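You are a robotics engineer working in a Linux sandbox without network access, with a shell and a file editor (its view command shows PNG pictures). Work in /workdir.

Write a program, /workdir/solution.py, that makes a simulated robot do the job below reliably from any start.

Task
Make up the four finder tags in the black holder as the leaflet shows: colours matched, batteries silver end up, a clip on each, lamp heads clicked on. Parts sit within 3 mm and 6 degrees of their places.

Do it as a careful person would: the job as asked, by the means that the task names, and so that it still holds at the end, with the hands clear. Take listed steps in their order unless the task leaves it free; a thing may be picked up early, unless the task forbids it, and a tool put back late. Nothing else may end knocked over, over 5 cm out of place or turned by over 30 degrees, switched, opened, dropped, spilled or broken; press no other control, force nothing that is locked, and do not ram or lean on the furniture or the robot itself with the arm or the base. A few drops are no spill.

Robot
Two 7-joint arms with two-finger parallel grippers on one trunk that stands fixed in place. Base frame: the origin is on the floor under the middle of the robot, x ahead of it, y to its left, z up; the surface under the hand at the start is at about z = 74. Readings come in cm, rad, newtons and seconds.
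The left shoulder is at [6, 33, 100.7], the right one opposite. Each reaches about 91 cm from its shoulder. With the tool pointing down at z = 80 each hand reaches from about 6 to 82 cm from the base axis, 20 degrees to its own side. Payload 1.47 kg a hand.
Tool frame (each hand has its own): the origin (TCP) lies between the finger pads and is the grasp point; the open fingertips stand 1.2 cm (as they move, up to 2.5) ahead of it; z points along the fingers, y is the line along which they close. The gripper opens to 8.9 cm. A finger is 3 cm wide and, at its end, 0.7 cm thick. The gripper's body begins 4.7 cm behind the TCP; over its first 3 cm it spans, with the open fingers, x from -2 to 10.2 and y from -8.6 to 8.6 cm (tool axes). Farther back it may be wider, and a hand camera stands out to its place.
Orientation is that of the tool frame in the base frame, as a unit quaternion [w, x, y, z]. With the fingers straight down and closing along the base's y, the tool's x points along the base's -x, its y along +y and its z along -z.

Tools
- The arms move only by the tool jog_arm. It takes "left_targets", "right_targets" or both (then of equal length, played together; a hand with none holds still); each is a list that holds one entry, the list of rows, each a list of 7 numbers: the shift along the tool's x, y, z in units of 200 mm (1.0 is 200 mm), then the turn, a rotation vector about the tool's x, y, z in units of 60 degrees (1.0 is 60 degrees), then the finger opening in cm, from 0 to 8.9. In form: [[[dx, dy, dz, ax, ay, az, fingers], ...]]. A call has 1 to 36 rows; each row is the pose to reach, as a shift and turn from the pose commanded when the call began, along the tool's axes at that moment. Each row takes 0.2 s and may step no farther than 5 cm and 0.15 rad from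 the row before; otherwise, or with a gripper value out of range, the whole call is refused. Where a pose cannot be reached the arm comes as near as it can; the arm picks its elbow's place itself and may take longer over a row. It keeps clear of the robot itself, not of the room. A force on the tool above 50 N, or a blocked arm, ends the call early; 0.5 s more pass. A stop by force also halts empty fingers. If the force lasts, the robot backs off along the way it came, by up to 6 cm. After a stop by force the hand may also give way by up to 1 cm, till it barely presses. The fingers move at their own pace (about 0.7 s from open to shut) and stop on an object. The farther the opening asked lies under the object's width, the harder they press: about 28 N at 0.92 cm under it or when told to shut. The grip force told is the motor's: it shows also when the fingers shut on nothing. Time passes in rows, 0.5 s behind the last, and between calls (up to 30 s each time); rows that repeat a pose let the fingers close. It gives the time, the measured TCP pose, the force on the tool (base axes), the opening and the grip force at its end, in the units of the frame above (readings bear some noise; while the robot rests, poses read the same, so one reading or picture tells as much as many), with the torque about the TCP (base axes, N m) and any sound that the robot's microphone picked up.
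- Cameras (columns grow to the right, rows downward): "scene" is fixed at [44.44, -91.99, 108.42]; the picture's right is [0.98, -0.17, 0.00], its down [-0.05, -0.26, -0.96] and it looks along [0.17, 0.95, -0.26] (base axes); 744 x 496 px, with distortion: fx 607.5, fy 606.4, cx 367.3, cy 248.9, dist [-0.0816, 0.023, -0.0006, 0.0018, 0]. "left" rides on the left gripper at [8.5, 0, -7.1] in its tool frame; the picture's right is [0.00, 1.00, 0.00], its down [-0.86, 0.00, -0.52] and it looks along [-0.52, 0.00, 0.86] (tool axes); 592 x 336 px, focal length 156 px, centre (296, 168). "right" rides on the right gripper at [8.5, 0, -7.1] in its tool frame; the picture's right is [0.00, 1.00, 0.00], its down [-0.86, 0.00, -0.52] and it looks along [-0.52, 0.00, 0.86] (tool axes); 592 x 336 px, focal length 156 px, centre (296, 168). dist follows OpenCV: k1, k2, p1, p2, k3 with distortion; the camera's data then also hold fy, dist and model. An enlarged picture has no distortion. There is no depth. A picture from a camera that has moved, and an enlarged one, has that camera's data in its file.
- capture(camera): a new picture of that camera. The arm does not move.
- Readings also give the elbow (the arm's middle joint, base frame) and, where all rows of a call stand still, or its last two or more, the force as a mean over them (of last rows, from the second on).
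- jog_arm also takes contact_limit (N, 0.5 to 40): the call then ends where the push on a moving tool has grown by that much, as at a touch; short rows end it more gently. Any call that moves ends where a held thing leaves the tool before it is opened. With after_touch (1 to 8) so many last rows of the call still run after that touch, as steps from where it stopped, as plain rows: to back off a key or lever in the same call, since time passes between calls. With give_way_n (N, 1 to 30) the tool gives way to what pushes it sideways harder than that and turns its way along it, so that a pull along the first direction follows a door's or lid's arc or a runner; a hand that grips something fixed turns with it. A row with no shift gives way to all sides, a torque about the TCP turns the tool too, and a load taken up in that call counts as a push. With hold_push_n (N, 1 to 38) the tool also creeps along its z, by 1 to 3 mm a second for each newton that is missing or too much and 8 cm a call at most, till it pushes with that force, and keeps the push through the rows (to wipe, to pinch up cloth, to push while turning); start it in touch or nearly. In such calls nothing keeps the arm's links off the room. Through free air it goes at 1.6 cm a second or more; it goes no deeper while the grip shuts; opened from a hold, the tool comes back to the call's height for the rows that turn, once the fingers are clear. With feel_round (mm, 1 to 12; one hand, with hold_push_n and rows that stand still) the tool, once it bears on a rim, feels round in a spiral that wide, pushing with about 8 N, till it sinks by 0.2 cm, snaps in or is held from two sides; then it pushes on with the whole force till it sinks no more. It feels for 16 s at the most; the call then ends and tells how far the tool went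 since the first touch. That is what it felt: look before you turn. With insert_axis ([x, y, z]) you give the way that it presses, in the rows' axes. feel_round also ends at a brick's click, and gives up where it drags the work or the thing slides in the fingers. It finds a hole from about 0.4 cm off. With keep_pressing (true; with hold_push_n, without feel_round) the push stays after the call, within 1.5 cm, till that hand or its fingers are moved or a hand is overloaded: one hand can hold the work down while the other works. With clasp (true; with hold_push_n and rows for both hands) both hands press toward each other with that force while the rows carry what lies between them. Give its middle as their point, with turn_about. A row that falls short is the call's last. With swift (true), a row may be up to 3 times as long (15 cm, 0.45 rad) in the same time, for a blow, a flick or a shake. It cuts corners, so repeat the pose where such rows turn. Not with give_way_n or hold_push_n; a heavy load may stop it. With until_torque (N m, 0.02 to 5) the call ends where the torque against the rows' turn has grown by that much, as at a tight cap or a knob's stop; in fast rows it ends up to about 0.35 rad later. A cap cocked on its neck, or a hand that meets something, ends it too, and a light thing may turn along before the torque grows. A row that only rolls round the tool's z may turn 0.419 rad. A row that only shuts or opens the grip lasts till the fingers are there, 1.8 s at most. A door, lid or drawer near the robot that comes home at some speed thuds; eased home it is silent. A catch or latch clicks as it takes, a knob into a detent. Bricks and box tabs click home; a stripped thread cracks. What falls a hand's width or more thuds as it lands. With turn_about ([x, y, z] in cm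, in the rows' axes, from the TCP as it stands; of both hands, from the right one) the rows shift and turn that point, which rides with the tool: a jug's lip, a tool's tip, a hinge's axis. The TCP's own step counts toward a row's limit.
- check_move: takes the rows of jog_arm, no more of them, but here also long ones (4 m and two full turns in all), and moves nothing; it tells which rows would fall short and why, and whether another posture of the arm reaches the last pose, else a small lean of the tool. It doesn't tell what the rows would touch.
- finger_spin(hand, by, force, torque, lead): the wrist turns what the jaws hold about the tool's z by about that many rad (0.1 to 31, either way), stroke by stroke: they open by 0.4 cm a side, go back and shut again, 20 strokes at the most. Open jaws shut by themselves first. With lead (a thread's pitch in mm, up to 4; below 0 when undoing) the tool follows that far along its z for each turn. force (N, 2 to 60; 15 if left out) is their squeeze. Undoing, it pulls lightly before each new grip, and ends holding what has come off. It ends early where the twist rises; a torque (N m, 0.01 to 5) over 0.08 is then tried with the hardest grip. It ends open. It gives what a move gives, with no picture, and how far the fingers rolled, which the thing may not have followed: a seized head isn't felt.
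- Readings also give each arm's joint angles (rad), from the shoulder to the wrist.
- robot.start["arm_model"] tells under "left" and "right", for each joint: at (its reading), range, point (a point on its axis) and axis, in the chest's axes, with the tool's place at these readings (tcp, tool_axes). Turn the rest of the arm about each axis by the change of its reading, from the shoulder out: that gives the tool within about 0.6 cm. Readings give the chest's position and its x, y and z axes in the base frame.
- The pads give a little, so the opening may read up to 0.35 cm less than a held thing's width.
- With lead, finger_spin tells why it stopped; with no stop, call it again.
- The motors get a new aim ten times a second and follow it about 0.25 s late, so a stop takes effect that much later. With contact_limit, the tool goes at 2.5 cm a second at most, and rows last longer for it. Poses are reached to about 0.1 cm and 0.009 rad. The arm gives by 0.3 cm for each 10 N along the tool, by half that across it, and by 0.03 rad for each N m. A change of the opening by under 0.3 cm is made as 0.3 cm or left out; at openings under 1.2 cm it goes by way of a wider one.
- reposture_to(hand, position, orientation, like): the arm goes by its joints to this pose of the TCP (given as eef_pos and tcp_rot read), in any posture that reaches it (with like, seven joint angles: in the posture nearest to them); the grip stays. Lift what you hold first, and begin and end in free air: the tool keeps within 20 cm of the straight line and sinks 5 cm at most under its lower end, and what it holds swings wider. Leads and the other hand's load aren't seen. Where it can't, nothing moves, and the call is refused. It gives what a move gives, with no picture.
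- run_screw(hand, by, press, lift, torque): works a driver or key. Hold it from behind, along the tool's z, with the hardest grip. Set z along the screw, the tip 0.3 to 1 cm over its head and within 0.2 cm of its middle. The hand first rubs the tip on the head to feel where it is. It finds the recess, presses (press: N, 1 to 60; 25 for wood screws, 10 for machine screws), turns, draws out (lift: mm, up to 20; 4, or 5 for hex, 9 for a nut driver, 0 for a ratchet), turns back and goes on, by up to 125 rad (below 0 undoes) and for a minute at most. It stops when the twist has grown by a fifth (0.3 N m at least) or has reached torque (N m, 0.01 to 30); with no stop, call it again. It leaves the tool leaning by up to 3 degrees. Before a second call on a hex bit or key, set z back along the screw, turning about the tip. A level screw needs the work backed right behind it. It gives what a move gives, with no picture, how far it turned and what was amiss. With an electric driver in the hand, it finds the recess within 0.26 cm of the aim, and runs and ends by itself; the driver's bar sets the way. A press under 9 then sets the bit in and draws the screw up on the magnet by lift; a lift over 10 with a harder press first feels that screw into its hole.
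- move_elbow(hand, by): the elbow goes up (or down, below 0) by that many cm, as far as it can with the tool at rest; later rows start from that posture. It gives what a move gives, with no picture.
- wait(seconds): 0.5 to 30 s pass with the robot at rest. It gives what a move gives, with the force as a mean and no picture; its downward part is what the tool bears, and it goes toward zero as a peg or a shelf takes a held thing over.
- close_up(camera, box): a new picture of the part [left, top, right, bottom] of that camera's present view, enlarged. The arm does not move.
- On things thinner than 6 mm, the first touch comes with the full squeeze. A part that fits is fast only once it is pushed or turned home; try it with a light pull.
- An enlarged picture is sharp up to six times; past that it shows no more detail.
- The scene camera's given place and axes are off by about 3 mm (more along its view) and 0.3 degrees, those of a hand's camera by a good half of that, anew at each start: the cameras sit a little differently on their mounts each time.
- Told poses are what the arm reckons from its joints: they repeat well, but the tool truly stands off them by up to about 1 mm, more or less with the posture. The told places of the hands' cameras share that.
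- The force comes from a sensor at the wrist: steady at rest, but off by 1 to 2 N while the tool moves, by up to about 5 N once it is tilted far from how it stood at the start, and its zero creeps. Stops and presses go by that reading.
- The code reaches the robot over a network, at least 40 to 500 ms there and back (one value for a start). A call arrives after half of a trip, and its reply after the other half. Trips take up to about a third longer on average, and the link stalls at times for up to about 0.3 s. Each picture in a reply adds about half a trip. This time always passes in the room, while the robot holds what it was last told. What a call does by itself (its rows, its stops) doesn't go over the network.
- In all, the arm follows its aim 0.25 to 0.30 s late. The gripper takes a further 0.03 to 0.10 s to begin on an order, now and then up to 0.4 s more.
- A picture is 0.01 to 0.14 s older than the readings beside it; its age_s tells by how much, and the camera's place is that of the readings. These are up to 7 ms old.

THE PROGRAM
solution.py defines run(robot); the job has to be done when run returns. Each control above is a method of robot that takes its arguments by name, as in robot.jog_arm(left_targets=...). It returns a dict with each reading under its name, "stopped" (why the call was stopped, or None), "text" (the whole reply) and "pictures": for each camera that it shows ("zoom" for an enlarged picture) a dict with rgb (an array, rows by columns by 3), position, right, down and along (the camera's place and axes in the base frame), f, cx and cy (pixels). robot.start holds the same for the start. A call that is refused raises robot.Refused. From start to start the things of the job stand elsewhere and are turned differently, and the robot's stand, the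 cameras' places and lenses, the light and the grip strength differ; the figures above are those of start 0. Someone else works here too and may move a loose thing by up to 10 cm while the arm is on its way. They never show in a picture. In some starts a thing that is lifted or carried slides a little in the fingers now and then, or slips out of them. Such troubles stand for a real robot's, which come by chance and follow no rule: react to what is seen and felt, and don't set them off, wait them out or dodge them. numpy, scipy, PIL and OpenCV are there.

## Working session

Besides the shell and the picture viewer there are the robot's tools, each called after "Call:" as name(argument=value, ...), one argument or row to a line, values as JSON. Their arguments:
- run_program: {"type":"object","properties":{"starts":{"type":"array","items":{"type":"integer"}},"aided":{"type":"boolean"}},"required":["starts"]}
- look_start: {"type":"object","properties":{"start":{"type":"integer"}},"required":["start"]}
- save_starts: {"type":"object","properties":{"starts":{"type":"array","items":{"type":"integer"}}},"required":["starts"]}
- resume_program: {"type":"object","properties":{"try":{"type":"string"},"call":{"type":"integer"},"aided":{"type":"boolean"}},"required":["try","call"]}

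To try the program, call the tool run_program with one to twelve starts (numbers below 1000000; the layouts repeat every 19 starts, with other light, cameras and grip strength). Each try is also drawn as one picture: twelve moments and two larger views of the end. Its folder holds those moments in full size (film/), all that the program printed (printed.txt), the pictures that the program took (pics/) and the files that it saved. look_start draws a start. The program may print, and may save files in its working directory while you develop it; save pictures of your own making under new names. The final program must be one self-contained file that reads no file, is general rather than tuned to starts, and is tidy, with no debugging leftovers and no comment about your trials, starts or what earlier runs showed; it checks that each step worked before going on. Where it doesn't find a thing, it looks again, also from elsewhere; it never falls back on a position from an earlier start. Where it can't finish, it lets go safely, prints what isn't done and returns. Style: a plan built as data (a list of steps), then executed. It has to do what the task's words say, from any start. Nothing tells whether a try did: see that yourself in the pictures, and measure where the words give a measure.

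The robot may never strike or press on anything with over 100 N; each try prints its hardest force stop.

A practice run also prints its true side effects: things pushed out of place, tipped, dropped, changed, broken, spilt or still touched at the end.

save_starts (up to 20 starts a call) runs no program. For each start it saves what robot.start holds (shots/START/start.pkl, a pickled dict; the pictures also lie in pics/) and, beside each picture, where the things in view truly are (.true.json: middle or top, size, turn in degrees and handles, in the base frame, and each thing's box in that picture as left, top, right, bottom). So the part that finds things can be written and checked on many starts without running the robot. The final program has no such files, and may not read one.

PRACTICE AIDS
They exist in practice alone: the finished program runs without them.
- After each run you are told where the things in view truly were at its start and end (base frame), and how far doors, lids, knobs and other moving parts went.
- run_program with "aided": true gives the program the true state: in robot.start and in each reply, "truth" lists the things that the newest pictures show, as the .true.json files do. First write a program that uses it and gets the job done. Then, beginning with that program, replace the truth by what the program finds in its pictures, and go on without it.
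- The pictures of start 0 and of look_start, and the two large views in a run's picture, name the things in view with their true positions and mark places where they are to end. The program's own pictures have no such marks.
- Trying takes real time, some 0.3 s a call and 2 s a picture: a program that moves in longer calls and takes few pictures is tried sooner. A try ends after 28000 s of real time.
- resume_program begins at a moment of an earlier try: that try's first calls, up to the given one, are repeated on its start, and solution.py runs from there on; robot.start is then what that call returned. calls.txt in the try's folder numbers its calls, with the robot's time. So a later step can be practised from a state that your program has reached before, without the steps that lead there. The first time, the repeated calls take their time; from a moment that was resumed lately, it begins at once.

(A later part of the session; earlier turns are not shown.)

```bash
cd /workdir; cat src/i_job.py
```

```text
# ---------------------------------------------------------------- the job

EASY, HARD, DEAREST = 5.0, 9.0, 22.0
MOST_TWIST = 3.5 * DEG
MOST_ASIDES, ROUNDS = 10, 30
Step = namedtuple("Step", "action kind colour patient", defaults=(None, None, True))


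class Later(Exception):
    """A step is best left till others have made room."""


class Hopeless(Exception):
    """Trying a step again will not help."""


class Job(Hands):
    """The steps of the job.  An action does the next thing that its step needs, and tells whether it is done."""

    # ---- choosing what to take, and how

    def loose(self, kind, colour):
        """The parts that would do for a tag; the table is searched till there is one."""
        for shift in SURVEY_SHIFTS + (None,):
            parts = [part for part in self.parts if part.shape is kind.shape and part.at is not None
                     and not part.tag and part.colour in (None, colour)]
            if parts:
                return parts
            if shift:
                self.survey(shift)
        raise Hopeless(f"no {kind.name} for the {colour} tag is to be seen")

    def choose(self, kind, colour, patient):
        """The next move for a step, and whether it fits the part or only puts one aside."""
        goal = self.release_pose(kind, colour)
        parts = sorted(self.loose(kind, colour), key=lambda part: gap(part.at, goal)[0] - 100 * part.sure)
        best, options = None, {}
        for part in parts:
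            options[part] = self.options(part, breadth=900 if patient else 4000)
            best = self.fitting(part, options[part], goal, best.cost if best else DEAREST) or best
            if best and best.cost < EASY:
                return best, True
        note("  not easy", best and best.cost, [len(o) and round(float(o[0].cost), 1) for o in options.values()])  #dev
        if patient:
            raise Later()
        aside = None
        for part in parts:
            limit = aside.cost if aside else best.cost - 4 if best else DEAREST
            move = self.aside(part, options[part], limit, anyhow=not best)
            if move:
                after, move = self.steer(move, goal)
                aside = move if not best or after < best.cost - 2 - part.asides else aside
        cost = (aside or best).cost if aside or best else DEAREST
        if cost > HARD:
            aside = self.clear_round(parts, goal, cost - 3) or self.push_free(parts, cost - HARD) or aside
        if not (aside or best):
            aside = self.push_free(parts, DEAREST, shove=True)
        if not (aside or best):
            for part in parts:
                part.doubted = True
            raise Trouble(f"there is no way to take a {kind.name} for the {colour} tag")
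        return (aside, False) if aside else (best, True)

    def fitting(self, part, options, goal, limit):
        """The best move by which a part is fitted straight away."""
        exact = [move for move in options if not move.grip.rough]
        return best_move(exact, spun(part.shape, goal), self.terrain_round(part, goal), limit)

    def aside(self, part, options, limit, anyhow=False, shun=None):
        """The best move that lays a part down handily.

        If anyhow, it may also be let go early, turned only part of the way, or just taken to where there is room.
        """
        if not options or part.asides >= MOST_ASIDES:
            return None
        ways = [(None, 0.05, 0)]
        if anyhow:
            ways += [(None, 0.8, 3)]
            ways += [(RESTS[CLIP][:5], height, 4 + 3 * height) for height in (0.8, 1.6) if part.shape is CLIP]
            if np.linalg.norm(self.free_places(part)[:, :2, 3] - part.middle[:2], axis=1).min() > 4:
                ways += [([resting(part.shape, -part.at[2, :3])], 0.05, 6 + 3 * part.asides)]
        best = None
        for rests, height, extra in ways:
            places = self.free_places(part, rests, height, shun)
            places = places[[not same_pose(part.shape, at, part.at, 3, 12 * DEG) for at in places]]
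            move = best_move(options, places, self.terrain(part), limit - extra)
            if move:
                best, limit = move, move.cost + extra
        return best

    def steer(self, move, goal):
        """What it will cost to fit a part once a move has put it aside, and that move without its dead ends."""
        part, places, terrain = move.part, move.goals, self.terrain(move.part)
        after = DEAREST
        for tried in range(12 if part.shape in ROUND else 1):
            cost, index = best_setting(move.arm, move.grip.part, move.grip.width, places, terrain)
            if tried and cost > EASY:
                break
            laid = Thing(part.name, part.shape, part.colour, places[index])
            laid.at = shifted(laid.at, (self.ground.level - laid.points[:, 2].min()) * EZ)
            then = self.fitting(part, self.options(laid, part), goal, after)
            if then:
                after, move = then.cost, move._replace(goals=places)
            places = places[[not same_pose(part.shape, at, places[index], 0.5, 5 * DEG) for at in places]]
            if after < HARD or not len(places):
                break
        return after, move

    def clear_round(self, parts, goal, limit):
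        """A move that takes away a loose part, if one of these could then be had for less than limit."""
        for part in parts:
            near = [other for other in self.neighbours(part.middle, 8) if other is not part]
            freed = self.options(part, *near) if near else []
            if self.fitting(part, freed, goal, limit) or self.aside(part, freed, limit):
                for other in near:
                    move = self.aside(other, self.options(other), limit, shun=part)
                    if move:
                        return move
        return None

    def push_free(self, parts, limit, shove=False):
        """A push that brings one of these parts into the open for less than limit; it may shove loose ones along."""
        pushes = []
        for part in parts:
            if part.asides < MOST_ASIDES:
                firm = self.things(part, *self.neighbours(part.middle, 8 if shove else 0))
                pushes.append(best_push(part, self.things(), firm, self.ground, self.arm_costs()))
        return min((push for push in pushes if push and push.cost < limit), key=lambda push: push.cost, default=None)

    def clear_hole(self, colour, patient):
        """A move that takes away a clip or a head which a tag in this hole would box in."""
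        tags = {other: Thing("tag", TAG_ROOM, at=self.holder.at @ pose(HOLE_PLACES[other] * EY))
                for other in COLOURS if other == colour or self.fitted(BARRELS, other)}
        barrels = [part for part in self.parts if part.shape is BARREL]
        for part in self.neighbours(tags[colour].middle, 8):
            if part.shape is not BARREL:
                terrain = Terrain(self.ground, self.things(part, *barrels) + list(tags.values()))
                later = self.aside(part, self.options(part, terrain=terrain), DEAREST)
                cost = later.cost if later else DEAREST
                note("  near the hole", part.name, cost)  #dev
                move = self.aside(part, self.options(part), cost - 1.5) if cost > EASY else None
                if move:
                    return move
                if not later and patient:
                    raise Later()
        return None

    # ---- checking

    def verify(self, part, view=None):
        """See that a fitted part sits as it should, and mend what can be mended in place."""
        kind, colour = KINDS[part.shape], part.tag
        base, place = self.seat(kind, colour)
        part.at = home = base.at @ place
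        part.sure, others = False, self.things(part)

        def is_home(quality, at):
            off = (at - home)[:3, 3] if kind is CLIPS else apply(at, part.shape.middle) - part.middle
            note("verify", part.name, quality, off, self.twist(at) / DEG if kind is CLIPS else "")  #dev
            return quality > 0.42 and np.hypot(*off[:2]) < 0.45 and abs(off[2]) < (0.9 if kind is BATTERIES else 0.45)

        def is_twisted(at):
            return kind is CLIPS and abs(self.twist(at)) > MOST_TWIST

        def measure(views, heights):
            starts = [shifted(home, up * EZ) for up in heights]
            quality, at = best_fit(part, views, starts, (0.15, 0.15, 0.2, 0.03, 0.03, 0.2), 0.2, others)
            return find_tail(part, views, at, others) if kind is CLIPS else (quality, at, True)

        quality, at, plain = measure([view or self.arm.view(box_round(part.middle, part.shape.radius + 1))], [0])
        if not (is_home(quality, at) and plain) or is_twisted(at):
            views = self.close_views(part.middle, part.shape.radius + 2, part, SLANTING)
            quality, at, _ = measure(views, np.arange(0, kind.mouth + 0.8, 0.35))
            if not is_home(quality, at):
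                fault = f"the {kind.name} does not sit in the {colour} tag"
                if any(other.clicked for other in self.parts if other.tag == colour):
                    raise Hopeless(fault)
                cocked = pin_down(part, views, part.middle, part.points[:, 2].min() - 0.3, others)
                quality, at = max((quality, at), cocked, key=lambda item: item[0])
                for other in self.parts:
                    if other is part or (kind is BARRELS and other.tag == colour):
                        self.lose(other)
                if quality > 0.45:
                    part.at, part.sure = at, True
                raise Trouble(fault)
        part.at = self.upright(at) if kind is BARRELS else at
        part.sure = part.clicked if kind is HEADS else not is_twisted(at)
        if not part.sure:
            part.mends += 1
            if part.mends > 6:
                raise Hopeless(f"the {kind.name} of the {colour} tag can't be set right")
            (self.click if kind is HEADS else self.straighten)(part)

    # ---- after trouble

    def recover(self):
        """Free the hand, and learn how things lie now."""
        if self.load:
            self.free_hand()
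        if self.holder.doubted:
            self.holder.doubted = self.ground.charted = False
            self.survey()
        for part in self.parts:
            doubted, part.doubted = part.doubted and part.at is not None, False
            if doubted and part.tag:
                self.verify(part)
            elif doubted:
                self.inspect(part)
        self.find_lost()

    def free_hand(self):
        arm, (part, at, width) = self.arm, self.load
        arm.follow([arm.tool] * 2)
        if part.tag:
            self.let_go()
        elif self.holds():
            arm.go(shifted(arm.tool, 3 * EZ), pace=0.5, loosely=True)
            self.put_aside(self.free_places(part))
        else:
            fell, kind, self.load = arm.tool @ at, KINDS[part.shape], None
            arm.set_fingers(width + 0.8)
            arm.go(shifted(arm.tool, 4 * EZ), loosely=True)
            part.last_seen = fell[:3, 3]
            for colour in [part.colour] if part.colour else COLOURS:
                if self.ready(kind, colour) and not self.fitted(kind, colour) \
                        and np.linalg.norm((fell - self.release_pose(kind, colour))[:2, 3]) < 1.5:
                    part.tag = colour
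                    self.verify(part)

    # ---- the actions

    def look_round(self, step):
        if self.holder.at is None:
            self.arm = None
            for arm in self.arms:
                self.park(arm)
            self.find_holder()
            self.ground = Ground(self.holder)
        self.survey()
        return True

    def ready(self, kind, colour):
        """Whether a tag is ready for a part: a head shuts it for good, so all else must be there first."""
        before = {BARREL: [], HEAD: [BARRELS, BATTERIES, CLIPS]}.get(kind.shape, [BARRELS])
        return self.holder.at is not None and all(self.fitted(other, colour) for other in before)

    def fit(self, step):
        kind, colour = step.kind, step.colour
        if not self.ready(kind, colour):
            raise Hopeless(f"the {colour} tag is not ready for its {kind.name}")
        part = self.fitted(kind, colour)
        if part:
            self.verify(part)
            return part.sure
        move = self.clear_hole(colour, step.patient) if kind is BARRELS else None
        move, fits = (move, False) if move else self.choose(kind, colour, step.patient)
        if move.part.shape is CLIP and not move.part.sure:
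            self.inspect(move.part)
            return False
        if isinstance(move, Push):
            note("PUSH", colour, move.part.name, move.arm.side, move.cost, move.tool, move.shift)  #dev
            self.push(move)
            return False
        note("MOVE", colour, move.part.name, move.arm.side, "fit" if fits else "aside", move.cost, move.tool, "lean", np.degrees(np.arctan2(move.grip.part[0, 2], -move.grip.part[2, 2])), move.slack, "spin", np.degrees(np.arcsin(move.grip.part[1, 0])))  #dev
        self.pick(move)
        if fits:
            self.insert(kind, colour)
        else:
            self.put_aside(move.goals)
        return False

    def check(self, step):
        """Look at a tag that should be made up as far as a kind of part, and make good what it lacks."""
        kinds = list(KINDS.values())
        kinds = kinds[:kinds.index(step.kind) + 1]
        for kind in kinds:
            if not self.fitted(kind, step.colour):
                self.fit(Step(Job.fit, kind, step.colour, patient=False))
                return False
        shown = [self.fitted(kind, step.colour) for kind in kinds[-2:]]
        clip = self.fitted(CLIPS, step.colour)
        self.look_from(*self.viewpoint(clip.middle, 19.5, SLANTING, clip))
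        view = self.arm.view(np.vstack([box_round(part.middle, part.shape.radius + 0.5) for part in shown]))
        for part in shown:
            self.verify(part, view)
            if not part.sure:
                return False
        return True

    def carry_out(self, step):
        troubles = []
        for _ in range(ROUNDS):
            try:
                self.recover()
                if step.action(self, step):
                    return
            except (Later, Hopeless):
                raise
            except Exception as trouble:
                note("TROUBLE", trouble, "" if isinstance(trouble, Trouble) else "BUG " + traceback.format_exc())  #dev
                troubles.append(str(trouble)[:100])
                if troubles.count(troubles[-1]) > 4:
                    raise Hopeless(troubles[-1]) from trouble
                print(f"{troubles[-1]}; trying again")
        raise Hopeless("a step went wrong too often")

    def withdraw(self):
        """Put down what is still held, and take the hands away from the work."""
            if self.load:
                self.free_hand()
        with contextlib.suppress(Trouble, self.robot.Refused):
            if self.load:
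                self.arm.nudge(-30 * EZ, 0.5, contact_limit=4)
                self.let_go()
            if self.arm:
                self.rise()
                self.look_from(*self.viewpoint(self.holder.middle, 38, (25, 12, 38)))

    def report(self):
        lacking = [f"{kind.name} of the {colour} tag" for colour in COLOURS for kind in KINDS.values()
                   if not (self.fitted(kind, colour) and self.fitted(kind, colour).sure)]
        print("Not done: " + ", ".join(lacking) if lacking else "All four tags are made up.")


# A battery that has fallen over is taken last, so the batteries end at the red tag, which a level hand reaches best.
PLAN = ([Step(Job.look_round)]
        + [Step(Job.fit, BARRELS, colour) for colour in COLOURS]
        + [Step(Job.fit, BATTERIES, colour) for colour in reversed(COLOURS)]
        + [Step(Job.fit, CLIPS, colour) for colour in COLOURS]
        + [Step(Job.check, CLIPS, colour) for colour in COLOURS]
        + [Step(Job.fit, HEADS, colour) for colour in COLOURS]
        + [Step(Job.check, HEADS, colour) for colour in COLOURS])


def execute(job, plan):
    """Carry out the steps in order; one that is put off goes behind the others of its stage."""
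    steps = list(plan)
    while steps:
        step = steps.pop(0)
        try:
            job.carry_out(step)
        except Later:
            stage = sum(other.action is step.action and other.kind is step.kind for other in steps)
            steps.insert(stage, step._replace(patient=False))
        except Hopeless as reason:
            note("HOPELESS", reason)  #dev
            print(reason)


def run(robot):
    job = Job(robot)
    DEV['job'] = job  #dev
    try:
        execute(job, PLAN)
    finally:
        job.withdraw()
        job.report()
```

```bash
cd /workdir; cat src/g_bench.py
```

```text
# ---------------------------------------------------------------- knowing the table and moving over it

SURVEY_SPOTS = ((0, 26), (-16, 26), (0, 3), (-16, 3), (-16, -20), (0, -20))
SURVEY_SHIFTS = ((0, 0, 0), (-3, -14, 0), (-3, 14, 0), (5, 0, 0))
STEEP, SLANTING = (25, 12, 38, 0), (40, 30, 50, 15)
LOOKING_DOWN = frame(-EZ) @ turn(EY * 20 * DEG)
Load = namedtuple("Load", "part at width")


def box_round(point, radius):
    return point + radius * lattice(*[(-1, 1)] * 3) * 0.8


class Bench:
    """The two arms, and what is known of the things on the table."""

    def __init__(self, robot):
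        self.robot = robot
        self.arms = [Arm(robot, side) for side in ("left", "right")]
        self.arm = self.load = self.ground = None
        self.holder, self.rack = Thing("holder", HOLDER), Thing("battery rack", RACK)
        self.fixtures = [self.holder, self.rack, Thing("peg board", PEG_BOARD)]
        self.parts = [Thing(f"{colour} {kind.name}", kind.shape, colour)
                      for kind in (BARRELS, HEADS) for colour in COLOURS]
        self.parts += [Thing(kind.name, kind.shape) for kind in (BATTERIES, CLIPS) for _ in COLOURS]

    def things(self, *without):
        return [thing for thing in self.fixtures + self.parts if thing.at is not None and thing not in without]

    def neighbours(self, point, radius):
        """The loose parts round a point, the nearest first; batteries are left to their rack."""
        distances = {part: np.linalg.norm((part.middle - point)[:2]) for part in self.parts
                     if part.at is not None and not part.tag and part.shape is not BATTERY}
        return sorted((part for part in distances if distances[part] < radius), key=distances.get)

    def terrain(self, *without):
        return Terrain(self.ground, self.things(*without))

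    def lose(self, part):
        note("lost", part.name)  #dev
        if part.at is not None:
            part.last_seen = part.middle
        part.at, part.sure, part.tag = None, False, None

    # ---- moving

    def park(self, arm):
        arm.reposture(pose((25, 0, 102) + 55 * arm.outward, frame(-EZ)))

    def rise(self):
        """Straight up, till the hand may swing about freely; an arm that is hemmed in draws aside for it."""
        arm = self.arm
        lift = max(self.terrain().lift(arm.tool[None], self.carried())[0] + 6,
                   self.ground.level + 16 - apply(arm.tool, self.carried())[:, 2].min())
        height = arm.tool[2, 3] + lift
        if lift > 0.5:
            arm.go(shifted(arm.tool, lift * EZ), pace=4.0, loosely=True)
        if arm.tool[2, 3] < height - 5:
            note("  hemmed in", height - arm.tool[2, 3])  #dev
            open_air = 48 * EX + 25 * arm.outward
            arm.nudge(7 * unit((open_air - arm.tool[:3, 3]) * (1, 1, 0)) + 3 * EZ, 0.5, contact_limit=4)
            arm.go(shifted(arm.tool, (height - arm.tool[2, 3]) * EZ), pace=4.0, loosely=True)

    def use(self, arm):
        """Only one arm is over the table at a time.  Its camera is calibrated when it first gets there."""
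        if arm is self.arm:
            return
        if self.arm:
            self.rise()
            self.park(self.arm)
        self.arm = arm
        if not arm.calibrated:
            self.travel(pose(self.holder.at[:3, 3] + (-17, 0, 22) + 18 * arm.outward, LOOKING_DOWN), loosely=True)
            arm.calibrate()
            arm.tint = arm.view().tint_at(apply(self.holder.at, lattice(np.arange(-20, 4, 0.5), range(-20, 21), [0])))

    def carried(self):
        """Points on the hand and on what it holds, in the tool's frame."""
        points = hand_points(round(max(self.arm.opening, self.arm.width), 1))
        return np.vstack([points, apply(self.load.at, self.load.part.shape.points)]) if self.load else points

    def tallest(self):
        """How high a part may stand that someone has put in the way; a load is carried no higher than need be."""
        if not self.load:
            return BARREL_TOP
        return max((BARREL_TOP if part.at is None else part.points[:, 2].max() - self.ground.level
                    for part in self.parts if not part.tag and part is not self.load.part), default=0)

    def route(self, target):
        """Poses that lead to right above the target, at the lowest safe height."""
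        arm, points = self.arm, self.carried()
        joints = arm.chain.solve(np.array([arm.tool, shifted(target, 3 * EZ)]))[0]
        distance, swing = gap(arm.tool, target)[0], np.abs(joints[1] - joints[0])
        shares = np.linspace(0, 1, int(max(distance / 2.5, swing.max() / 0.15)) + 2)
        route = np.array([between(arm.tool, target, share) for share in shares])
        if swing[6] > 1.5 or swing[4] > 0.8:
            swung = arm.chain.forward(joints[0] + np.outer(shares, joints[1] - joints[0]))[0]
            route[1:-1, :3, :3] = swung[1:-1, :3, :3]
        unknown = self.tallest() if np.linalg.norm((target - arm.tool)[:2, 3]) > 12 else 0
        heights = route[:, 2, 3] + np.maximum(self.terrain().lift(route, points, unknown), 0)
        heights = np.max([heights, np.r_[heights[1:], 0], np.r_[0, heights[:-1]]], axis=0)
        route[:, 2, 3] = np.minimum(np.maximum.accumulate(heights), np.maximum.accumulate(heights[::-1])[::-1])
        return route

    def travel(self, target, loosely=False):
        """Up, across and down to the target.  A long way with an empty hand is gone by the joints."""
        arm = self.arm
        joints = arm.chain.solve(shifted(target, 3 * EZ)[None])[0][0]
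        awkward = abs(arm.joints[2]) > 0.5 or abs(joints[0] - arm.joints[0]) > 0.45 or abs(joints[6]) > 2.2
        pace = 2.5 if self.load else 4.0
        if self.load or not awkward or gap(arm.tool, target)[0] < 3:
            with contextlib.suppress(FellShort):
                arm.go(*self.route(target), target, pace=pace)
                return
            note("  fell short; swing")  #dev
        self.swing_over(target)
        arm.go(*self.route(target), target, pace=pace, loosely=loosely)

    def swing_over(self, target):
        """Get into the usual posture, in free air above the target."""
        self.rise()
        lift = max(self.route(target)[:, 2, 3].max() + 5 - target[2, 3],
                   self.ground.level + 16 - apply(target, self.carried())[:, 2].min())
        inward = unit((self.arm.chain.points[0] - target[:3, 3]) * (1, 1, 0))
        for more in (0, 7, 14):
            above = np.array([shifted(target, (lift + more) * EZ + back * inward) for back in range(0, 25, 4)])
            with contextlib.suppress(self.robot.Refused):
                self.arm.reposture(above[np.isfinite(self.arm.chain.solve(above)[1]).argmax()])
                return
            note("  swing refused")  #dev

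    # ---- looking

    def viewpoint(self, point, distance, slants, target=None, unlike=None):
        """An arm and its tool pose for a look at a point, from a direction unlike a given one.

        How a fitted clip is turned shows best from the side of its tail.
        """
        lines = [np.sin(slant) * heading(angle) - np.cos(slant) * EZ for slant in np.array(slants) * DEG
                 for angle in (np.arange(0, 360, 30) * DEG if slant else [0])]
        others = self.things(target)
        tools, costs = [], []
        for line in lines:
            eye = point - distance * line
            cost = 2 * abs(angle_between(line, -EZ) - slants[0] * DEG)
            if target:
                hiders = in_the_way(eye, point, target.shape.radius, others)
                cost += 6 * (1 - unhidden(eye, target.points[::23], hiders).mean())
            if target and target.tag and target.shape is CLIP:
                cost += 12 * max(abs(line @ self.holder.at[:3, 1]) - 0.3, 0)
            if unlike is not None:
                cost += 8 * max(40 * DEG - angle_between(line, unlike), 0)
            for roll, lean in itertools.product(np.arange(-90, 91, 30) * DEG, (8 * DEG, 24 * DEG)):
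                rotation = frame(line, heading(roll)) @ turn(EY * lean)
                tools.append(pose(eye - rotation @ MOUNT[:3, 3], rotation))
                costs.append(cost + 0.8 * abs(roll) + 0.5 * lean)
        tools, costs = np.array(tools), np.array(costs)
        points = hand_points(WIDEST)[::3]
        costs += slant_cost(tools) + 20 * np.maximum(self.terrain().lift(tools, points), 0)
        costs += 20 * np.maximum(self.ground.level + 7.5 - tools[:, 2, 3] - 2.5 * tools[:, 2, 2], 0)
        totals = np.array([costs + arm.chain.solve(tools)[1] + 1.5 * (arm is not self.arm) for arm in self.arms])
        side, best = np.unravel_index(totals.argmin(), totals.shape)
        if totals[side, best] > 25:
            raise OutOfReach("there is no place to look from")
        return self.arms[side], tools[best]

    def look_from(self, arm, tool):
        self.use(arm)
        self.travel(tool, loosely=True)

    def look_down(self, spots, size):
        """Views from high above of the stretches of table round some spots, as far as they can be reached."""
        for spot in spots:
            with contextlib.suppress(OutOfReach):
                self.look_from(*self.viewpoint(spot, 30, (0, 12, 24)))
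                yield self.arm.view(spot + lattice([-size[0], size[0]], [-size[1], size[1]], [0]))

    def close_views(self, point, radius, target, slants):
        """Two enlarged views of a place, from different sides."""
        views = []
        for _ in range(2):
            unlike = unit(point - views[0].eye) if views else None
            self.look_from(*self.viewpoint(point, 19.5, slants, target, unlike))
            views.append(self.arm.view(box_round(point, radius)))
        return views

    def inspect(self, part):
        """Look closely at how a loose part lies, at a standing battery from the side; returns whether it is there."""
        spot, others, views = part.middle, self.things(part), []
        standing = part.shape is BATTERY and abs(part.at[2, 2]) > 0.8
        with contextlib.suppress(OutOfReach):
            views = self.close_views(spot, part.shape.radius + 1.5, part, SLANTING if standing else STEEP)
        quality, at = pin_down(part, views, spot, self.ground.level, others)
        if views and quality < CLEAR_FIT:
            quality, at = max((quality, at), judge(part, views, part.at, ANYHOW, 0.3, others), key=lambda item: item[0])
        if part.shape is CLIP and quality > FAIR_FIT:
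            quality, at, plain = find_tail(part, views, at, others)
            if not plain:
                views += self.close_views(spot, part.shape.radius + 1.5, part, (50, 38, 25))
                quality, at, _ = find_tail(part, views, at, others)
        note("inspect", part.name, quality, at)  #dev
        if quality > FAIR_FIT:
            part.at, part.sure = at, True
        else:
            self.lose(part)
        return part.at is not None

    def confirm(self, part, at):
        """Look closely whether a missing part lies at a pose."""
        part.at = at
        found = self.inspect(part)
        part.last_seen = None
        return found

    def find(self, like, views, low, high):
        """Search a region for the missing parts like this one, and look closely where the views leave a doubt."""
        missing = [part for part in self.parts if part.name == like.name and part.at is None]
        ground = self.ground
        spots = spots_of(like, views, low, high, ground.level, ground, self.things())[:6 + 2 * len(missing)]
        for board, level, known in board_tops(self.things()):
            spots += spots_of(like, views, board.points.min(axis=0), board.points.max(axis=0), level, ground, known)[:3]
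        doubtful = []
        for spot in spots:
            quality, at = pin_down(like, views, spot, ground.level, self.things())
            note("find", like.name, spot, quality)  #dev
            if quality > CLEAR_FIT:
                missing.pop(0).at = at
            elif quality > 0.35:
                doubtful.append((quality, at))
            if not missing:
                return
        for _, at in sorted(doubtful, key=lambda item: -item[0])[:len(missing) + 2]:
            vacant = all(np.linalg.norm(apply(at, like.shape.middle) - part.middle) > 0.8
                         for part in self.parts if part.at is not None)
            if missing and vacant and self.confirm(missing[0], at):
                missing.pop(0)

    def find_stray(self, part, views, low, high):
        """A part that has rolled away may lie on a table beside this one."""
        ground, others = self.ground, self.things()
        for spot in spots_of(part, views, low, high, ground.level, None, others)[:4]:
            if not ground.top[ground.cells(spot)] and pin_down(part, views, spot, ground.level, others)[0] > FAIR_FIT:
                above = list(self.look_down(np.r_[spot[:2], ground.level] + lattice([0], [-4, 4], [0]), (15, 22)))
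                quality, at = pin_down(part, above, spot, ground.level, others)
                note("stray", part.name, spot, quality, len(above))  #dev
                if quality > CLEAR_FIT and len(above) > 1:
                    part.at = at
                    ground.annex(above, self.things(), part)
                    return

    def find_holder(self):
        """Find the holder roughly in the first pictures, or else in new ones from elsewhere."""
        views = [arm.first_view for arm in self.arms]
        for arm, y in zip(self.arms[::-1] * 2 + [None], (-5, 10, -30, 35, None)):
            if self.place_holder(views, (25, -55), (95, 55)):
                return
            if arm:
                arm.reposture(pose((45, y, START_LEVEL + 28), LOOKING_DOWN))
                views = [arm.view()]
                self.park(arm)
        raise Trouble("the holder is not to be seen")

    def place_holder(self, views, low, high):
        quality, at = search(self.holder, views, headings(HOLDER, np.eye(4), 4 * DEG), np.r_[low[:2], START_LEVEL],
                             np.r_[high[:2], START_LEVEL], 0.6, (1, 1, 0.3, 0.001, 0.001, 0.5), [])
        note("holder", quality, at)  #dev
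        if quality > FAIR_FIT:
            self.holder.at = pose(at[:3, 3], frame(EZ, at[:3, 0]))
        return quality > FAIR_FIT

    def survey(self, shift=(0, 0, 0)):
        """Look over the whole table; the first time, also chart it."""
        spots = apply(self.holder.at, [(x, y, 0) for x, y in SURVEY_SPOTS]) + shift
        low, high = spots.min(axis=0) - (14, 14, 0), spots.max(axis=0) + (16, 22, 0)
        views, wide = [], []
        for view in self.look_down(spots, (14, 25)):
            views.append(view)
            if not self.ground.charted and view.eye[0] > spots[:, 0].mean():
                wide.append(self.arm.view())
        if self.ground.charted:
            self.take_stock(views, low, high)
            for part in self.parts:
                if part.at is None and part.shape in ROUND:
                    self.find_stray(part, views, low, high)
            return
        if not self.place_holder(views, low, high):
            self.holder.at = None
            raise Trouble("the holder is not where it seemed to be")
        self.ground = Ground(self.holder)
        self.find_boards(views, low, high)
        self.ground.chart(views + wide, self.things())
        self.take_stock(views, low, high)
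        self.ground.chart(views + wide, self.things())

    def take_stock(self, views, low, high):
        """Keep what still lies as known in these views, and search a region for the rest."""
        self.find_boards(views, low, high)
        for part in self.gone(views):
            self.lose(part)
        self.find_racked_batteries(views)
        for part in {part.name: part for part in self.parts if part.at is None}.values():
            self.find(part, views, low, high)

    def find_boards(self, views, low, high):
        """The battery rack and the peg board, unless they are seen to stand where they did."""
        spread, level = (1, 1, 0.05, 0.002, 0.002, 0.5), self.ground.level
        for board in self.fixtures[1:]:
            known = self.things(board)
            if board.at is None or judge(board, views, board.at, spread, 0.2, known)[0] < FAIR_FIT:
                quality, at = search(board, views, headings(board.shape, np.eye(4), 5 * DEG)[:36],
                                     np.r_[low[:2], level], np.r_[high[:2], level], 0.5, spread, known, tries=3)
                note(board.name, quality, at)  #dev
                board.at = at if quality > (FAIR_FIT if board.at is None else CLEAR_FIT) else board.at

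    def find_racked_batteries(self, views):
        batteries = [part for part in self.parts if part.shape is BATTERY]
        for y in ROW_PLACES if self.rack.at is not None else ():
            place = self.rack.at @ pose((0, y, RACK_FLOOR))
            missing = [part for part in batteries if part.at is None]
            if missing and all(part.at is None or shape_gap(BATTERY, part.at, place)[0] > 1 for part in batteries):
                flipped = place @ pose(BATTERY_TOP * EZ, turn(EX * np.pi))
                quality, at = best_fit(missing[0], views, (place, flipped), (0.1, 0.1, 0.05, 0.04, 0.04, 1), 0.15,
                                       self.things())
                note("racked", quality, at)  #dev
                if quality > 0.65:
                    missing[0].at = at
                elif quality > 0.4:
                    self.confirm(missing[0], at)

    def gone(self, views):
        """The loose parts in whose places the views show something else."""
        gone = []
        for part in self.parts:
            if part.at is not None and not part.tag:
                near = [view for view in views if view.scale(part.middle) > 6]
                paints, count = agreement(part, part.at, near, self.things(part))
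                if count > 12 and paints < 0.3: note("  weak", part.name, paints, count)  #dev
                if count > 22 and paints < (0.1 if part.colour else -0.5):
                    gone.append(part)
        return gone

    def review(self):
        """Check in a wide view that the loose parts round the hand still lie where they did."""
        gone = self.gone([self.arm.view()])
        for part in gone:
            self.lose(part)
        if gone:
            raise Trouble(f"the {gone[0].name} has been moved")

    def find_lost(self):
        """Look for the parts that have gone, first round where they were and then everywhere."""
        for part in self.parts:
            if part.at is None and part.last_seen is not None:
                spot, part.last_seen = np.r_[part.last_seen[:2], self.ground.level], None
                views = list(self.look_down(spot + lattice([-3], [-7, 7], [0]), (15, 22)))
                self.take_stock(views, spot - (15, 20, 0), spot + (15, 20, 0))
                if part.at is None:
                    self.survey()
```

```bash
cd /workdir; cat src/h_hands.py
```

```text
# ---------------------------------------------------------------- taking and fitting parts

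HOVER, SQUEEZE = 4.5, 0.95
FIRM_PUSH, LONGEST_TURN = 30, 60 * DEG
UNMOVED = (0.3, 0.3, 0.06, 0.025, 0.025, 0.2)
SEATED = (0.15, 0.15, 0.06, 0.03, 0.03, 0.15)
PECKS = ((0, 0), (0, 0), (1, 0), (-1, 0), (0, 1), (0, -1), (2, 0), (-2, 0),
         (1, 1), (-1, -1), (1, -1), (-1, 1), (3, 0), (-3, 0), (2, 1), (-2, -1), (2, -1), (-2, 1), (0, 2), (0, -2))


def faces_handily(shape, at):
    """A lying part is best taken with its top away from the robot, a level clip with its tail toward it."""
    if abs(at[2, 2]) < 0.99:
        return at[0, 2] >= 0.45 * np.hypot(*at[:2, 2])
    return shape is not CLIP or at[0, 0] < 0.1


class Hands(Bench):
    """What the hands do with a part."""

    def fitted(self, kind, colour):
        return next((part for part in self.parts if part.shape is kind.shape and part.tag == colour), None)

    def seat(self, kind, colour):
        """The thing that takes a part, and the part's final pose in that thing's frame."""
        if kind is BARRELS:
            return self.holder, pose((0, HOLE_PLACES[colour], HOLE_FLOOR))
        barrel = self.fitted(BARRELS, colour)
        if kind is CLIPS:
            return barrel, pose(BARREL_SHOULDER * EZ, turn(EZ * np.pi))
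        return barrel, pose((BARREL_FLOOR if kind is BATTERIES else BARREL_SHOULDER + RING_HEIGHT) * EZ)

    def release_pose(self, kind, colour):
        """Where a part is let go; a battery slides the last stretch down its barrel."""
        base, place = self.seat(kind, colour)
        return base.at @ (pose((BARREL_TOP - kind.mouth) * EZ) if kind is BATTERIES else place)

    def terrain_round(self, part, at, *without):
        """The terrain for a hand on a part at a pose; it stays outside what a clip or head slips over."""
        inner = [other for other in self.parts if other.tag and other.at is not None and other.shape is not CLIP
                 and part.shape in (CLIP, HEAD) and np.linalg.norm((other.at - at)[:2, 3]) < 0.8]
        return self.terrain(part, *inner, *without)

    def arm_costs(self):
        return {arm: 0.5 * (arm is not self.arm) for arm in self.arms}

    def options(self, part, *without, breadth=4000, terrain=None):
        return pick_options(part, terrain or self.terrain_round(part, part.at, *without), self.arm_costs(), breadth)

    # ---- taking

    def track(self, part, tool):
        """Check a part's pose from where the hand is, unless it is hidden; returns the tool pose that goes with it."""
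        view = self.arm.view(box_round(part.middle, part.shape.radius + 0.6))
        at, support, count = fit([part.shape], [view], part.at, UNMOVED, 0.2, self.things(part))
        note("track", part.name, support, count, apply(at, part.shape.middle) - part.middle, gap(at, part.at)[1] / DEG)  #dev
        if count < FEW_EDGES:
            return tool
        if support < 0.4 or not same_pose(part.shape, at, part.at, 0.6, 12 * DEG):
            part.doubted = True
            raise Trouble(f"the {part.name} does not lie as it did")
        moved = at @ inverse(part.at) @ tool
        part.at = at
        return shifted(moved, max(tool[2, 3] - 0.03 - moved[2, 3], 0) * EZ)

    def pick(self, move):
        arm, part, width = move.arm, move.part, move.grip.width
        self.use(arm)
        arm.width = width + move.slack
        self.travel(shifted(move.tool, HOVER * EZ))
        self.review()
        part.misses.append(move.tool)
        tool = self.track(part, move.tool)
        arm.go(shifted(tool, (HOVER - 0.5) * EZ))
        arm.follow(arm.line([shifted(tool, 0.6 * EZ)], 0.5) + arm.line_from(shifted(tool, 0.6 * EZ), [tool], 0.2),
                   contact_limit=6)
        if gap(arm.tool, tool)[0] > 0.3:
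            part.doubted = True
            raise Trouble(f"the fingers met something beside the {part.name}")
        tool = self.track(part, tool)
        aside = (tool[:3, 3] - arm.tool[:3, 3]) @ tool[:3, 1]
        if abs(aside) > 0.06:
            arm.go(shifted(arm.tool, aside * tool[:3, 1]), pace=0.3)
        arm.set_fingers(width - SQUEEZE)
        held = inverse(arm.tool) @ part.at
        held = shifted(held, (apply(move.grip.part, part.shape.middle) - apply(held, part.shape.middle))[1] * EY)
        self.load, part.at, part.sure = Load(part, held, width), None, False
        if not width - 0.6 < arm.opening < width + 0.3:
            part.doubted = True
            self.let_go()
            raise Trouble(f"the fingers did not close on the {part.name} as they should")
        part.misses.pop()
        self.measure_load()

    def holds(self):
        return self.arm.opening > self.load.width - 0.6

    def load_box(self):
        part, at, _ = self.load
        return box_round(apply(self.arm.tool @ at, part.shape.middle), part.shape.radius + 0.5)

    def measure_load(self, view=None, thorough=False):
        """Find how the held part sits in the fingers now; returns whether it was seen well."""
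        part, at, width = self.load
        if not self.holds():
            raise Trouble(f"the {part.name} has slipped out of the fingers")
        view = view or self.arm.view(self.load_box())
        found = fit_held(part.shape, view, at, self.things(), thorough)
        note("load", part.name, found.support, found.count, apply(found.at, part.shape.middle) - apply(at, part.shape.middle), turn_vector(found.at[:3, :3] @ at[:3, :3].T) / DEG, held_truth(view, part, found.at))  #dev
        seen = found.support > 0.45 and found.count > FEW_EDGES
        if seen:
            self.load = Load(part, found.at, width)
        return seen

    def let_go(self):
        """Open the fingers a little and go straight up."""
        arm, (part, at, width) = self.arm, self.load
        part.at, self.load = arm.tool @ at, None
        arm.set_fingers(max(width, arm.opening) + 0.8)
        arm.go(shifted(arm.tool, 1.5 * EZ), shifted(arm.tool, 5.5 * EZ), pace=1.2, loosely=True)

    # ---- putting aside

    def free_places(self, part, rests=None, height=0.05, shun=None):
        """Poses in which to let a part go over a free stretch of the table, well away from the part to shun.

        A part's first two rests are the handy ones.
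        """
        ground = self.ground
        room = ground.room(self.things(part))[::10, ::10]
        spots = ground.corner + np.dstack([*np.meshgrid(*map(np.arange, room.shape[::-1])), 0 * room])
        scores = np.minimum(room, 6) - 0.04 * np.linalg.norm(spots - apply(self.holder.at, (-18, 0, 0)), axis=2)
        if shun:
            scores -= 4 * (np.linalg.norm((spots - shun.middle)[..., :2], axis=2) < 12)
        handy = [at for rest in rests or RESTS[part.shape][:2] for at in headings(part.shape, rest, 30 * DEG)
                 if faces_handily(part.shape, at)]
        places = []
        for _ in range(3):
            spot = spots[np.unravel_index(scores.argmax(), scores.shape)]
            scores[np.linalg.norm(spots - spot, axis=2) < 9] = -9
            places += [spun(part.shape, shifted(at, spot + height * EZ), 30) for at in handy]
        return np.concatenate(places)

    def put_aside(self, goals):
        """Put the held part down at one of the goals, or else just as it hangs from the hand.

        It is let go a little above the table if the fingers are in the way.
        """
        arm, (part, at, width), terrain = self.arm, self.load, self.terrain()
        hanging = self.free_places(part, [resting(part.shape, at[2, :3])])
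        for places, raised in itertools.product((goals, hanging), (0, 0.3, 0.8, 1.6)):
            cost, index = best_setting(arm, at, width, places + pose(raised * EZ) - np.eye(4), terrain)
            if np.isfinite(cost):
                break
        else:
            raise Trouble(f"there is no way to put the {part.name} down")
        self.travel(shifted(places[index] @ inverse(at), (2.5 + raised) * EZ))
        self.measure_load(thorough=True)
        tool = places[index] @ inverse(self.load.at)
        lowest = apply(tool, hand_points(round(arm.opening, 1)))[:, 2].min()
        tool = shifted(tool, max(self.ground.level + 0.2 - lowest, 0) * EZ)
        arm.go(shifted(tool, 1.2 * EZ), pace=1.0)
        arm.follow(arm.line([tool], 0.15), contact_limit=4)
        part.asides += 1
        part.doubted = True
        self.let_go()

    def push(self, move):
        """Slide a part that the fingers can't get round into the open."""
        arm, part = move.arm, move.part
        self.use(arm)
        arm.width = 0
        self.travel(shifted(move.tool, HOVER * EZ))
        self.review()
        part.asides += 1
        for other in [part] + self.neighbours(part.middle + move.shift / 2, 6.5):
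            other.sure, other.doubted = False, True
        arm.follow(arm.line([move.tool], 0.3), contact_limit=4)
        if gap(arm.tool, move.tool)[0] < 0.5:
            arm.nudge(move.shift, 0.25, contact_limit=5)
            part.at = shifted(part.at, (arm.tool - move.tool)[:3, 3] * (1, 1, 0) - 0.5 * unit(move.shift))
            arm.nudge(-0.6 * unit(move.shift))
        arm.go(shifted(arm.tool, 6 * EZ), pace=1.2, loosely=True)

    # ---- fitting

    def stand_off(self, tool, base, mouth):
        """A tool pose near the given one that shows the base clearly, and the held part against the bare table."""
        part, at, width = self.load
        back = unit(np.cross(tool[:3, 1], EZ))
        poses = np.array([shifted(tool, up * EZ + away * back + side * tool[:3, 1])
                          for up, away, side in itertools.product((0, 3), (5, 0, -3, -6, -9), (0, -5, 5))])
        poses[:, 2, 3] += np.maximum(self.terrain().lift(poses, self.carried()), 0)
        costs = self.arm.chain.solve(poses)[1] + 0.1 * np.linalg.norm(poses[:, :3, 3] - tool[:3, 3], axis=1)
        for k, at_tool in enumerate(poses):
            eye, load = (at_tool @ self.arm.mount)[:3, 3], Thing("load", part.shape, at=at_tool @ at)
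            hand = Thing("hand", hand_shape(round(width, 1)), at=at_tool)
            edges = apply(base.at, base.shape.edges(apply(inverse(base.at), eye))[0])
            edges = edges[np.linalg.norm(edges - mouth, axis=1) < 4.5]
            hiders = [hand, load] + in_the_way(eye, mouth, 3, self.things(base))
            costs[k] += 6 * (1 - unhidden(eye, edges, hiders).mean())
            rays = load.points[::17] - eye
            behind = eye + rays * ((self.ground.level - eye[2]) / np.minimum(rays[:, 2:], -0.1))
            bare = self.ground.bare[self.ground.cells(behind)] & unhidden(eye, behind, [self.holder])
            costs[k] += 2.5 * (1 - bare.mean()) + 2 * angle_between(eye - mouth, EZ)
        note("  stand off", poses[costs.argmin()][:3, 3] - tool[:3, 3], costs.min())  #dev
        return poses[costs.argmin()]

    def measure_base(self, base, view, least):
        """Find where the holder or a barrel stands, as this camera sees it from here; returns whether it does."""
        part, at, _ = self.load
        others = self.things(base) + [Thing("load", part.shape, at=view.tool @ at)]
        found = fit_closely(base, view, SEATED[:3] + (0.002, 0.002, 0.003) if base is self.holder else SEATED, others)
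        note("base", base.name, found.support, found.count, apply(found.at, base.shape.middle) - base.middle, found.at[:2, 2] / DEG)  #dev
        if found.support < least or found.count < 25:
            return False
        base.at, base.seen_from = found.at if base is self.holder else self.upright(found.at), view.eye
        return True

    def upright(self, at):
        """A barrel's pose, turned about its axis so that it faces as the holder does."""
        return pose(at[:3, 3], frame(at[:3, 2], self.holder.at[:3, 0]))

    def best_spin(self, kind, colour, inertia):
        """How a held part is best turned about its axis when it is fitted."""
        part, at, width = self.load
        goal = self.release_pose(kind, colour)
        goals = spun(kind.shape, goal)
        cost, index = best_setting(self.arm, at, width, goals, self.terrain_round(part, goal), inertia)
        note("  setting", cost, index)  #dev
        if not np.isfinite(cost):
            raise Trouble(f"the {part.name} can't be fitted as it is held")
        return inverse(goal) @ goals[index]

    def insert(self, kind, colour):
        """Bring the held part over its seat, feel it in and let go."""
        arm, part, base = self.arm, self.load.part, self.seat(kind, colour)[0]
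        goal = self.release_pose(kind, colour) @ self.best_spin(kind, colour, 0.1)
        mouth, clear = apply(goal, kind.mouth * EZ), kind.mouth + kind.overhang + 1
        self.travel(self.stand_off(shifted(goal @ inverse(self.load.at), clear * EZ), base, mouth))
        if not self.measure_load(thorough=True):
            raise Trouble(f"it is not clear how the {part.name} is held")
        if not self.measure_base(base, arm.view(box_round(mouth - 1.5 * EZ, 4.5 if kind is BARRELS else 3.2)), 0.45):
            base.doubted = True
            raise Trouble(f"the {base.name} is not where it was")
        spin = self.best_spin(kind, colour, 1.5)
        goal = self.release_pose(kind, colour) @ spin
        tool = goal @ inverse(self.load.at)
        self.travel(shifted(tool, clear * goal[:3, 2]))
        if arm.follow(arm.line([shifted(tool, (kind.mouth + 0.4) * goal[:3, 2])], 0.2), contact_limit=4):
            arm.nudge(0.4 * goal[:3, 2])
        arm.snapped, rims = False, []
        for offset in PECKS:
            rim = max(rims, default=kind.mouth - 0.1)
            short = self.peck(kind, colour, spin, offset, np.clip(kind.mouth - rim, -0.3, 0.5))
            if short < min(rim - 0.3, 0.45):
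                break
            rims.append(short)
            arm.nudge(max(kind.mouth + 0.35 - short, 0.3) * goal[:3, 2], 0.2)
        else:
            raise Trouble(f"the {part.name} did not go in")
        part.tag = colour
        self.let_go()
        part.clicked = kind is HEADS and arm.snapped

    def peck(self, kind, colour, spin, offset, deeper):
        """Aim anew from just over the seat, and try it lightly; returns how far short of its place the part stops.

        offset is a trial shift along and across the line of sight, in units of the part's play.
        A seat whose rim is felt deeper than it was seen also lies farther along the line of sight.
        """
        arm, part, base = self.arm, self.load.part, self.seat(kind, colour)[0]
        mouth = apply(self.release_pose(kind, colour), kind.mouth * EZ)
        view = arm.view(np.vstack([self.load_box(), box_round(mouth - EZ, 2.5)]))
        if not self.measure_load(view):
            raise Trouble(f"it is not clear how the {part.name} is held")
        self.measure_base(base, view, 0.6)
        goal = self.release_pose(kind, colour) @ spin
        axes = frame(goal[:3, 2], mouth - base.seen_from)
        farther = deeper * np.tan(min(angle_between(base.seen_from - mouth, axes[:, 2]), 35 * DEG))
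        axis, aside = axes[:, 2], axes[:, :2] @ (kind.play * np.array(offset) + (farther, 0))
        tool = shifted(goal @ inverse(self.load.at), aside)

        def short():
            return (arm.tool - tool)[:3, 3] @ axis

        arm.align(shifted(tool, max(short(), kind.mouth + 0.3) * axis), axis)
        note("  start error", offset, (arm.tool - tool)[:3, 3] @ axes, gap(arm.tool, tool)[1] / DEG)  #dev
        beyond = 0 if kind is BATTERIES else 0.35
        arm.nudge(-(short() + beyond) * axis, 0.1, contact_limit=kind.touch)
        note("  short", (arm.tool - tool)[:3, 3] @ axes)  #dev
        if 0.3 < short() < kind.mouth - 0.45:
            arm.nudge(-(short() + beyond) * axis, 0.1, contact_limit=10)
            note("  short after push", (arm.tool - tool)[:3, 3] @ axes)  #dev
        if not self.holds():
            raise Trouble(f"the {part.name} has slipped out of the fingers")
        return short()

    def press_pose(self, head):
        """An arm, and the tool pose at which its shut fingertips touch the top of a head."""
        top, tools, costs = apply(head.at, HEAD_TOP * EZ), [], []
        for angle, lean in itertools.product(np.arange(0, 360, 30) * DEG, np.array([0, 12, -12, 24, -24, 36]) * DEG):
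            rotation = frame(-EZ, heading(angle)) @ turn(EY * lean)
            lower_edge = -np.sign(round(rotation[2, 0], 3))
            tools.append(pose(top - rotation @ (lower_edge, 0, tip_reach(0)), rotation))
            costs.append(8 * abs(lean))
        tools = np.array(tools)
        raised = tools + pose(EZ) - np.eye(4)
        costs += self.terrain().cost(raised, hand_points(0))
        totals = np.array([costs + arm.chain.solve(raised)[1] + 1.5 * (arm is not self.arm) for arm in self.arms])
        side, best = np.unravel_index(totals.argmin(), totals.shape)
        if not np.isfinite(totals[side, best]):
            raise OutOfReach(f"the {head.name} can't be pressed from above")
        return self.arms[side], tools[best]

    def click(self, head):
        """Press a head from above with the shut fingertips, ever harder till it snaps home."""
        arm, touching = self.press_pose(head)
        self.use(arm)
        arm.width, arm.snapped = 0, False
        self.travel(shifted(touching, EZ))
        unloaded = arm.force[2]
        arm.nudge(-1.8 * EZ, 0.15, contact_limit=3)
        for _ in range(20):
            head.clicked = arm.snapped or arm.force[2] - unloaded > FIRM_PUSH
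            height = arm.tool[2, 3] - touching[2, 3]
            if head.clicked or height < -0.8:
                break
            arm.follow([shifted(touching, (height - 0.35) * EZ)] * 2)
        note("  pressed down", arm.snapped, arm.force, (arm.tool - touching)[:3, 3], touching)  #dev
        arm.go(shifted(arm.tool, 6 * EZ), pace=1.0, loosely=True)

    def twist(self, clip):
        """By how much a clip at this pose is turned from having its tail over the colour patch."""
        tail = -clip[:3, 0] @ self.holder.at[:3, :3]
        return np.arctan2(tail[1], tail[0])

    def straighten(self, clip):
        """Turn a fitted clip round its barrel's neck, or the whole tag once its head is on."""
        part = self.fitted(HEADS, clip.tag) or clip
        terrain = self.terrain_round(part, part.at)

        def turned(tool, at):
            return turned_about(tool, at[:3, 3], -np.clip(self.twist(at), -LONGEST_TURN, LONGEST_TURN) * EZ)

        def cost(move):
            end = turned(move.tool, clip.at)[None]
            return move.cost + terrain.cost(end, hand_points(3.4))[0] + move.arm.chain.solve(end)[1][0]

        moves = [move for move in self.options(part) if move.grip.part[2, 2] < -0.6 and not move.grip.rough]
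        if not moves:
            raise OutOfReach("a clip can't be straightened")
        self.pick(min(moves[:40], key=cost))
        arm = self.arm
        end = turned(arm.aim, arm.tool @ self.load.at if part is clip else clip.at)
        arm.follow(arm.line([end], 0.5), contact_limit=15)
        self.let_go()
```

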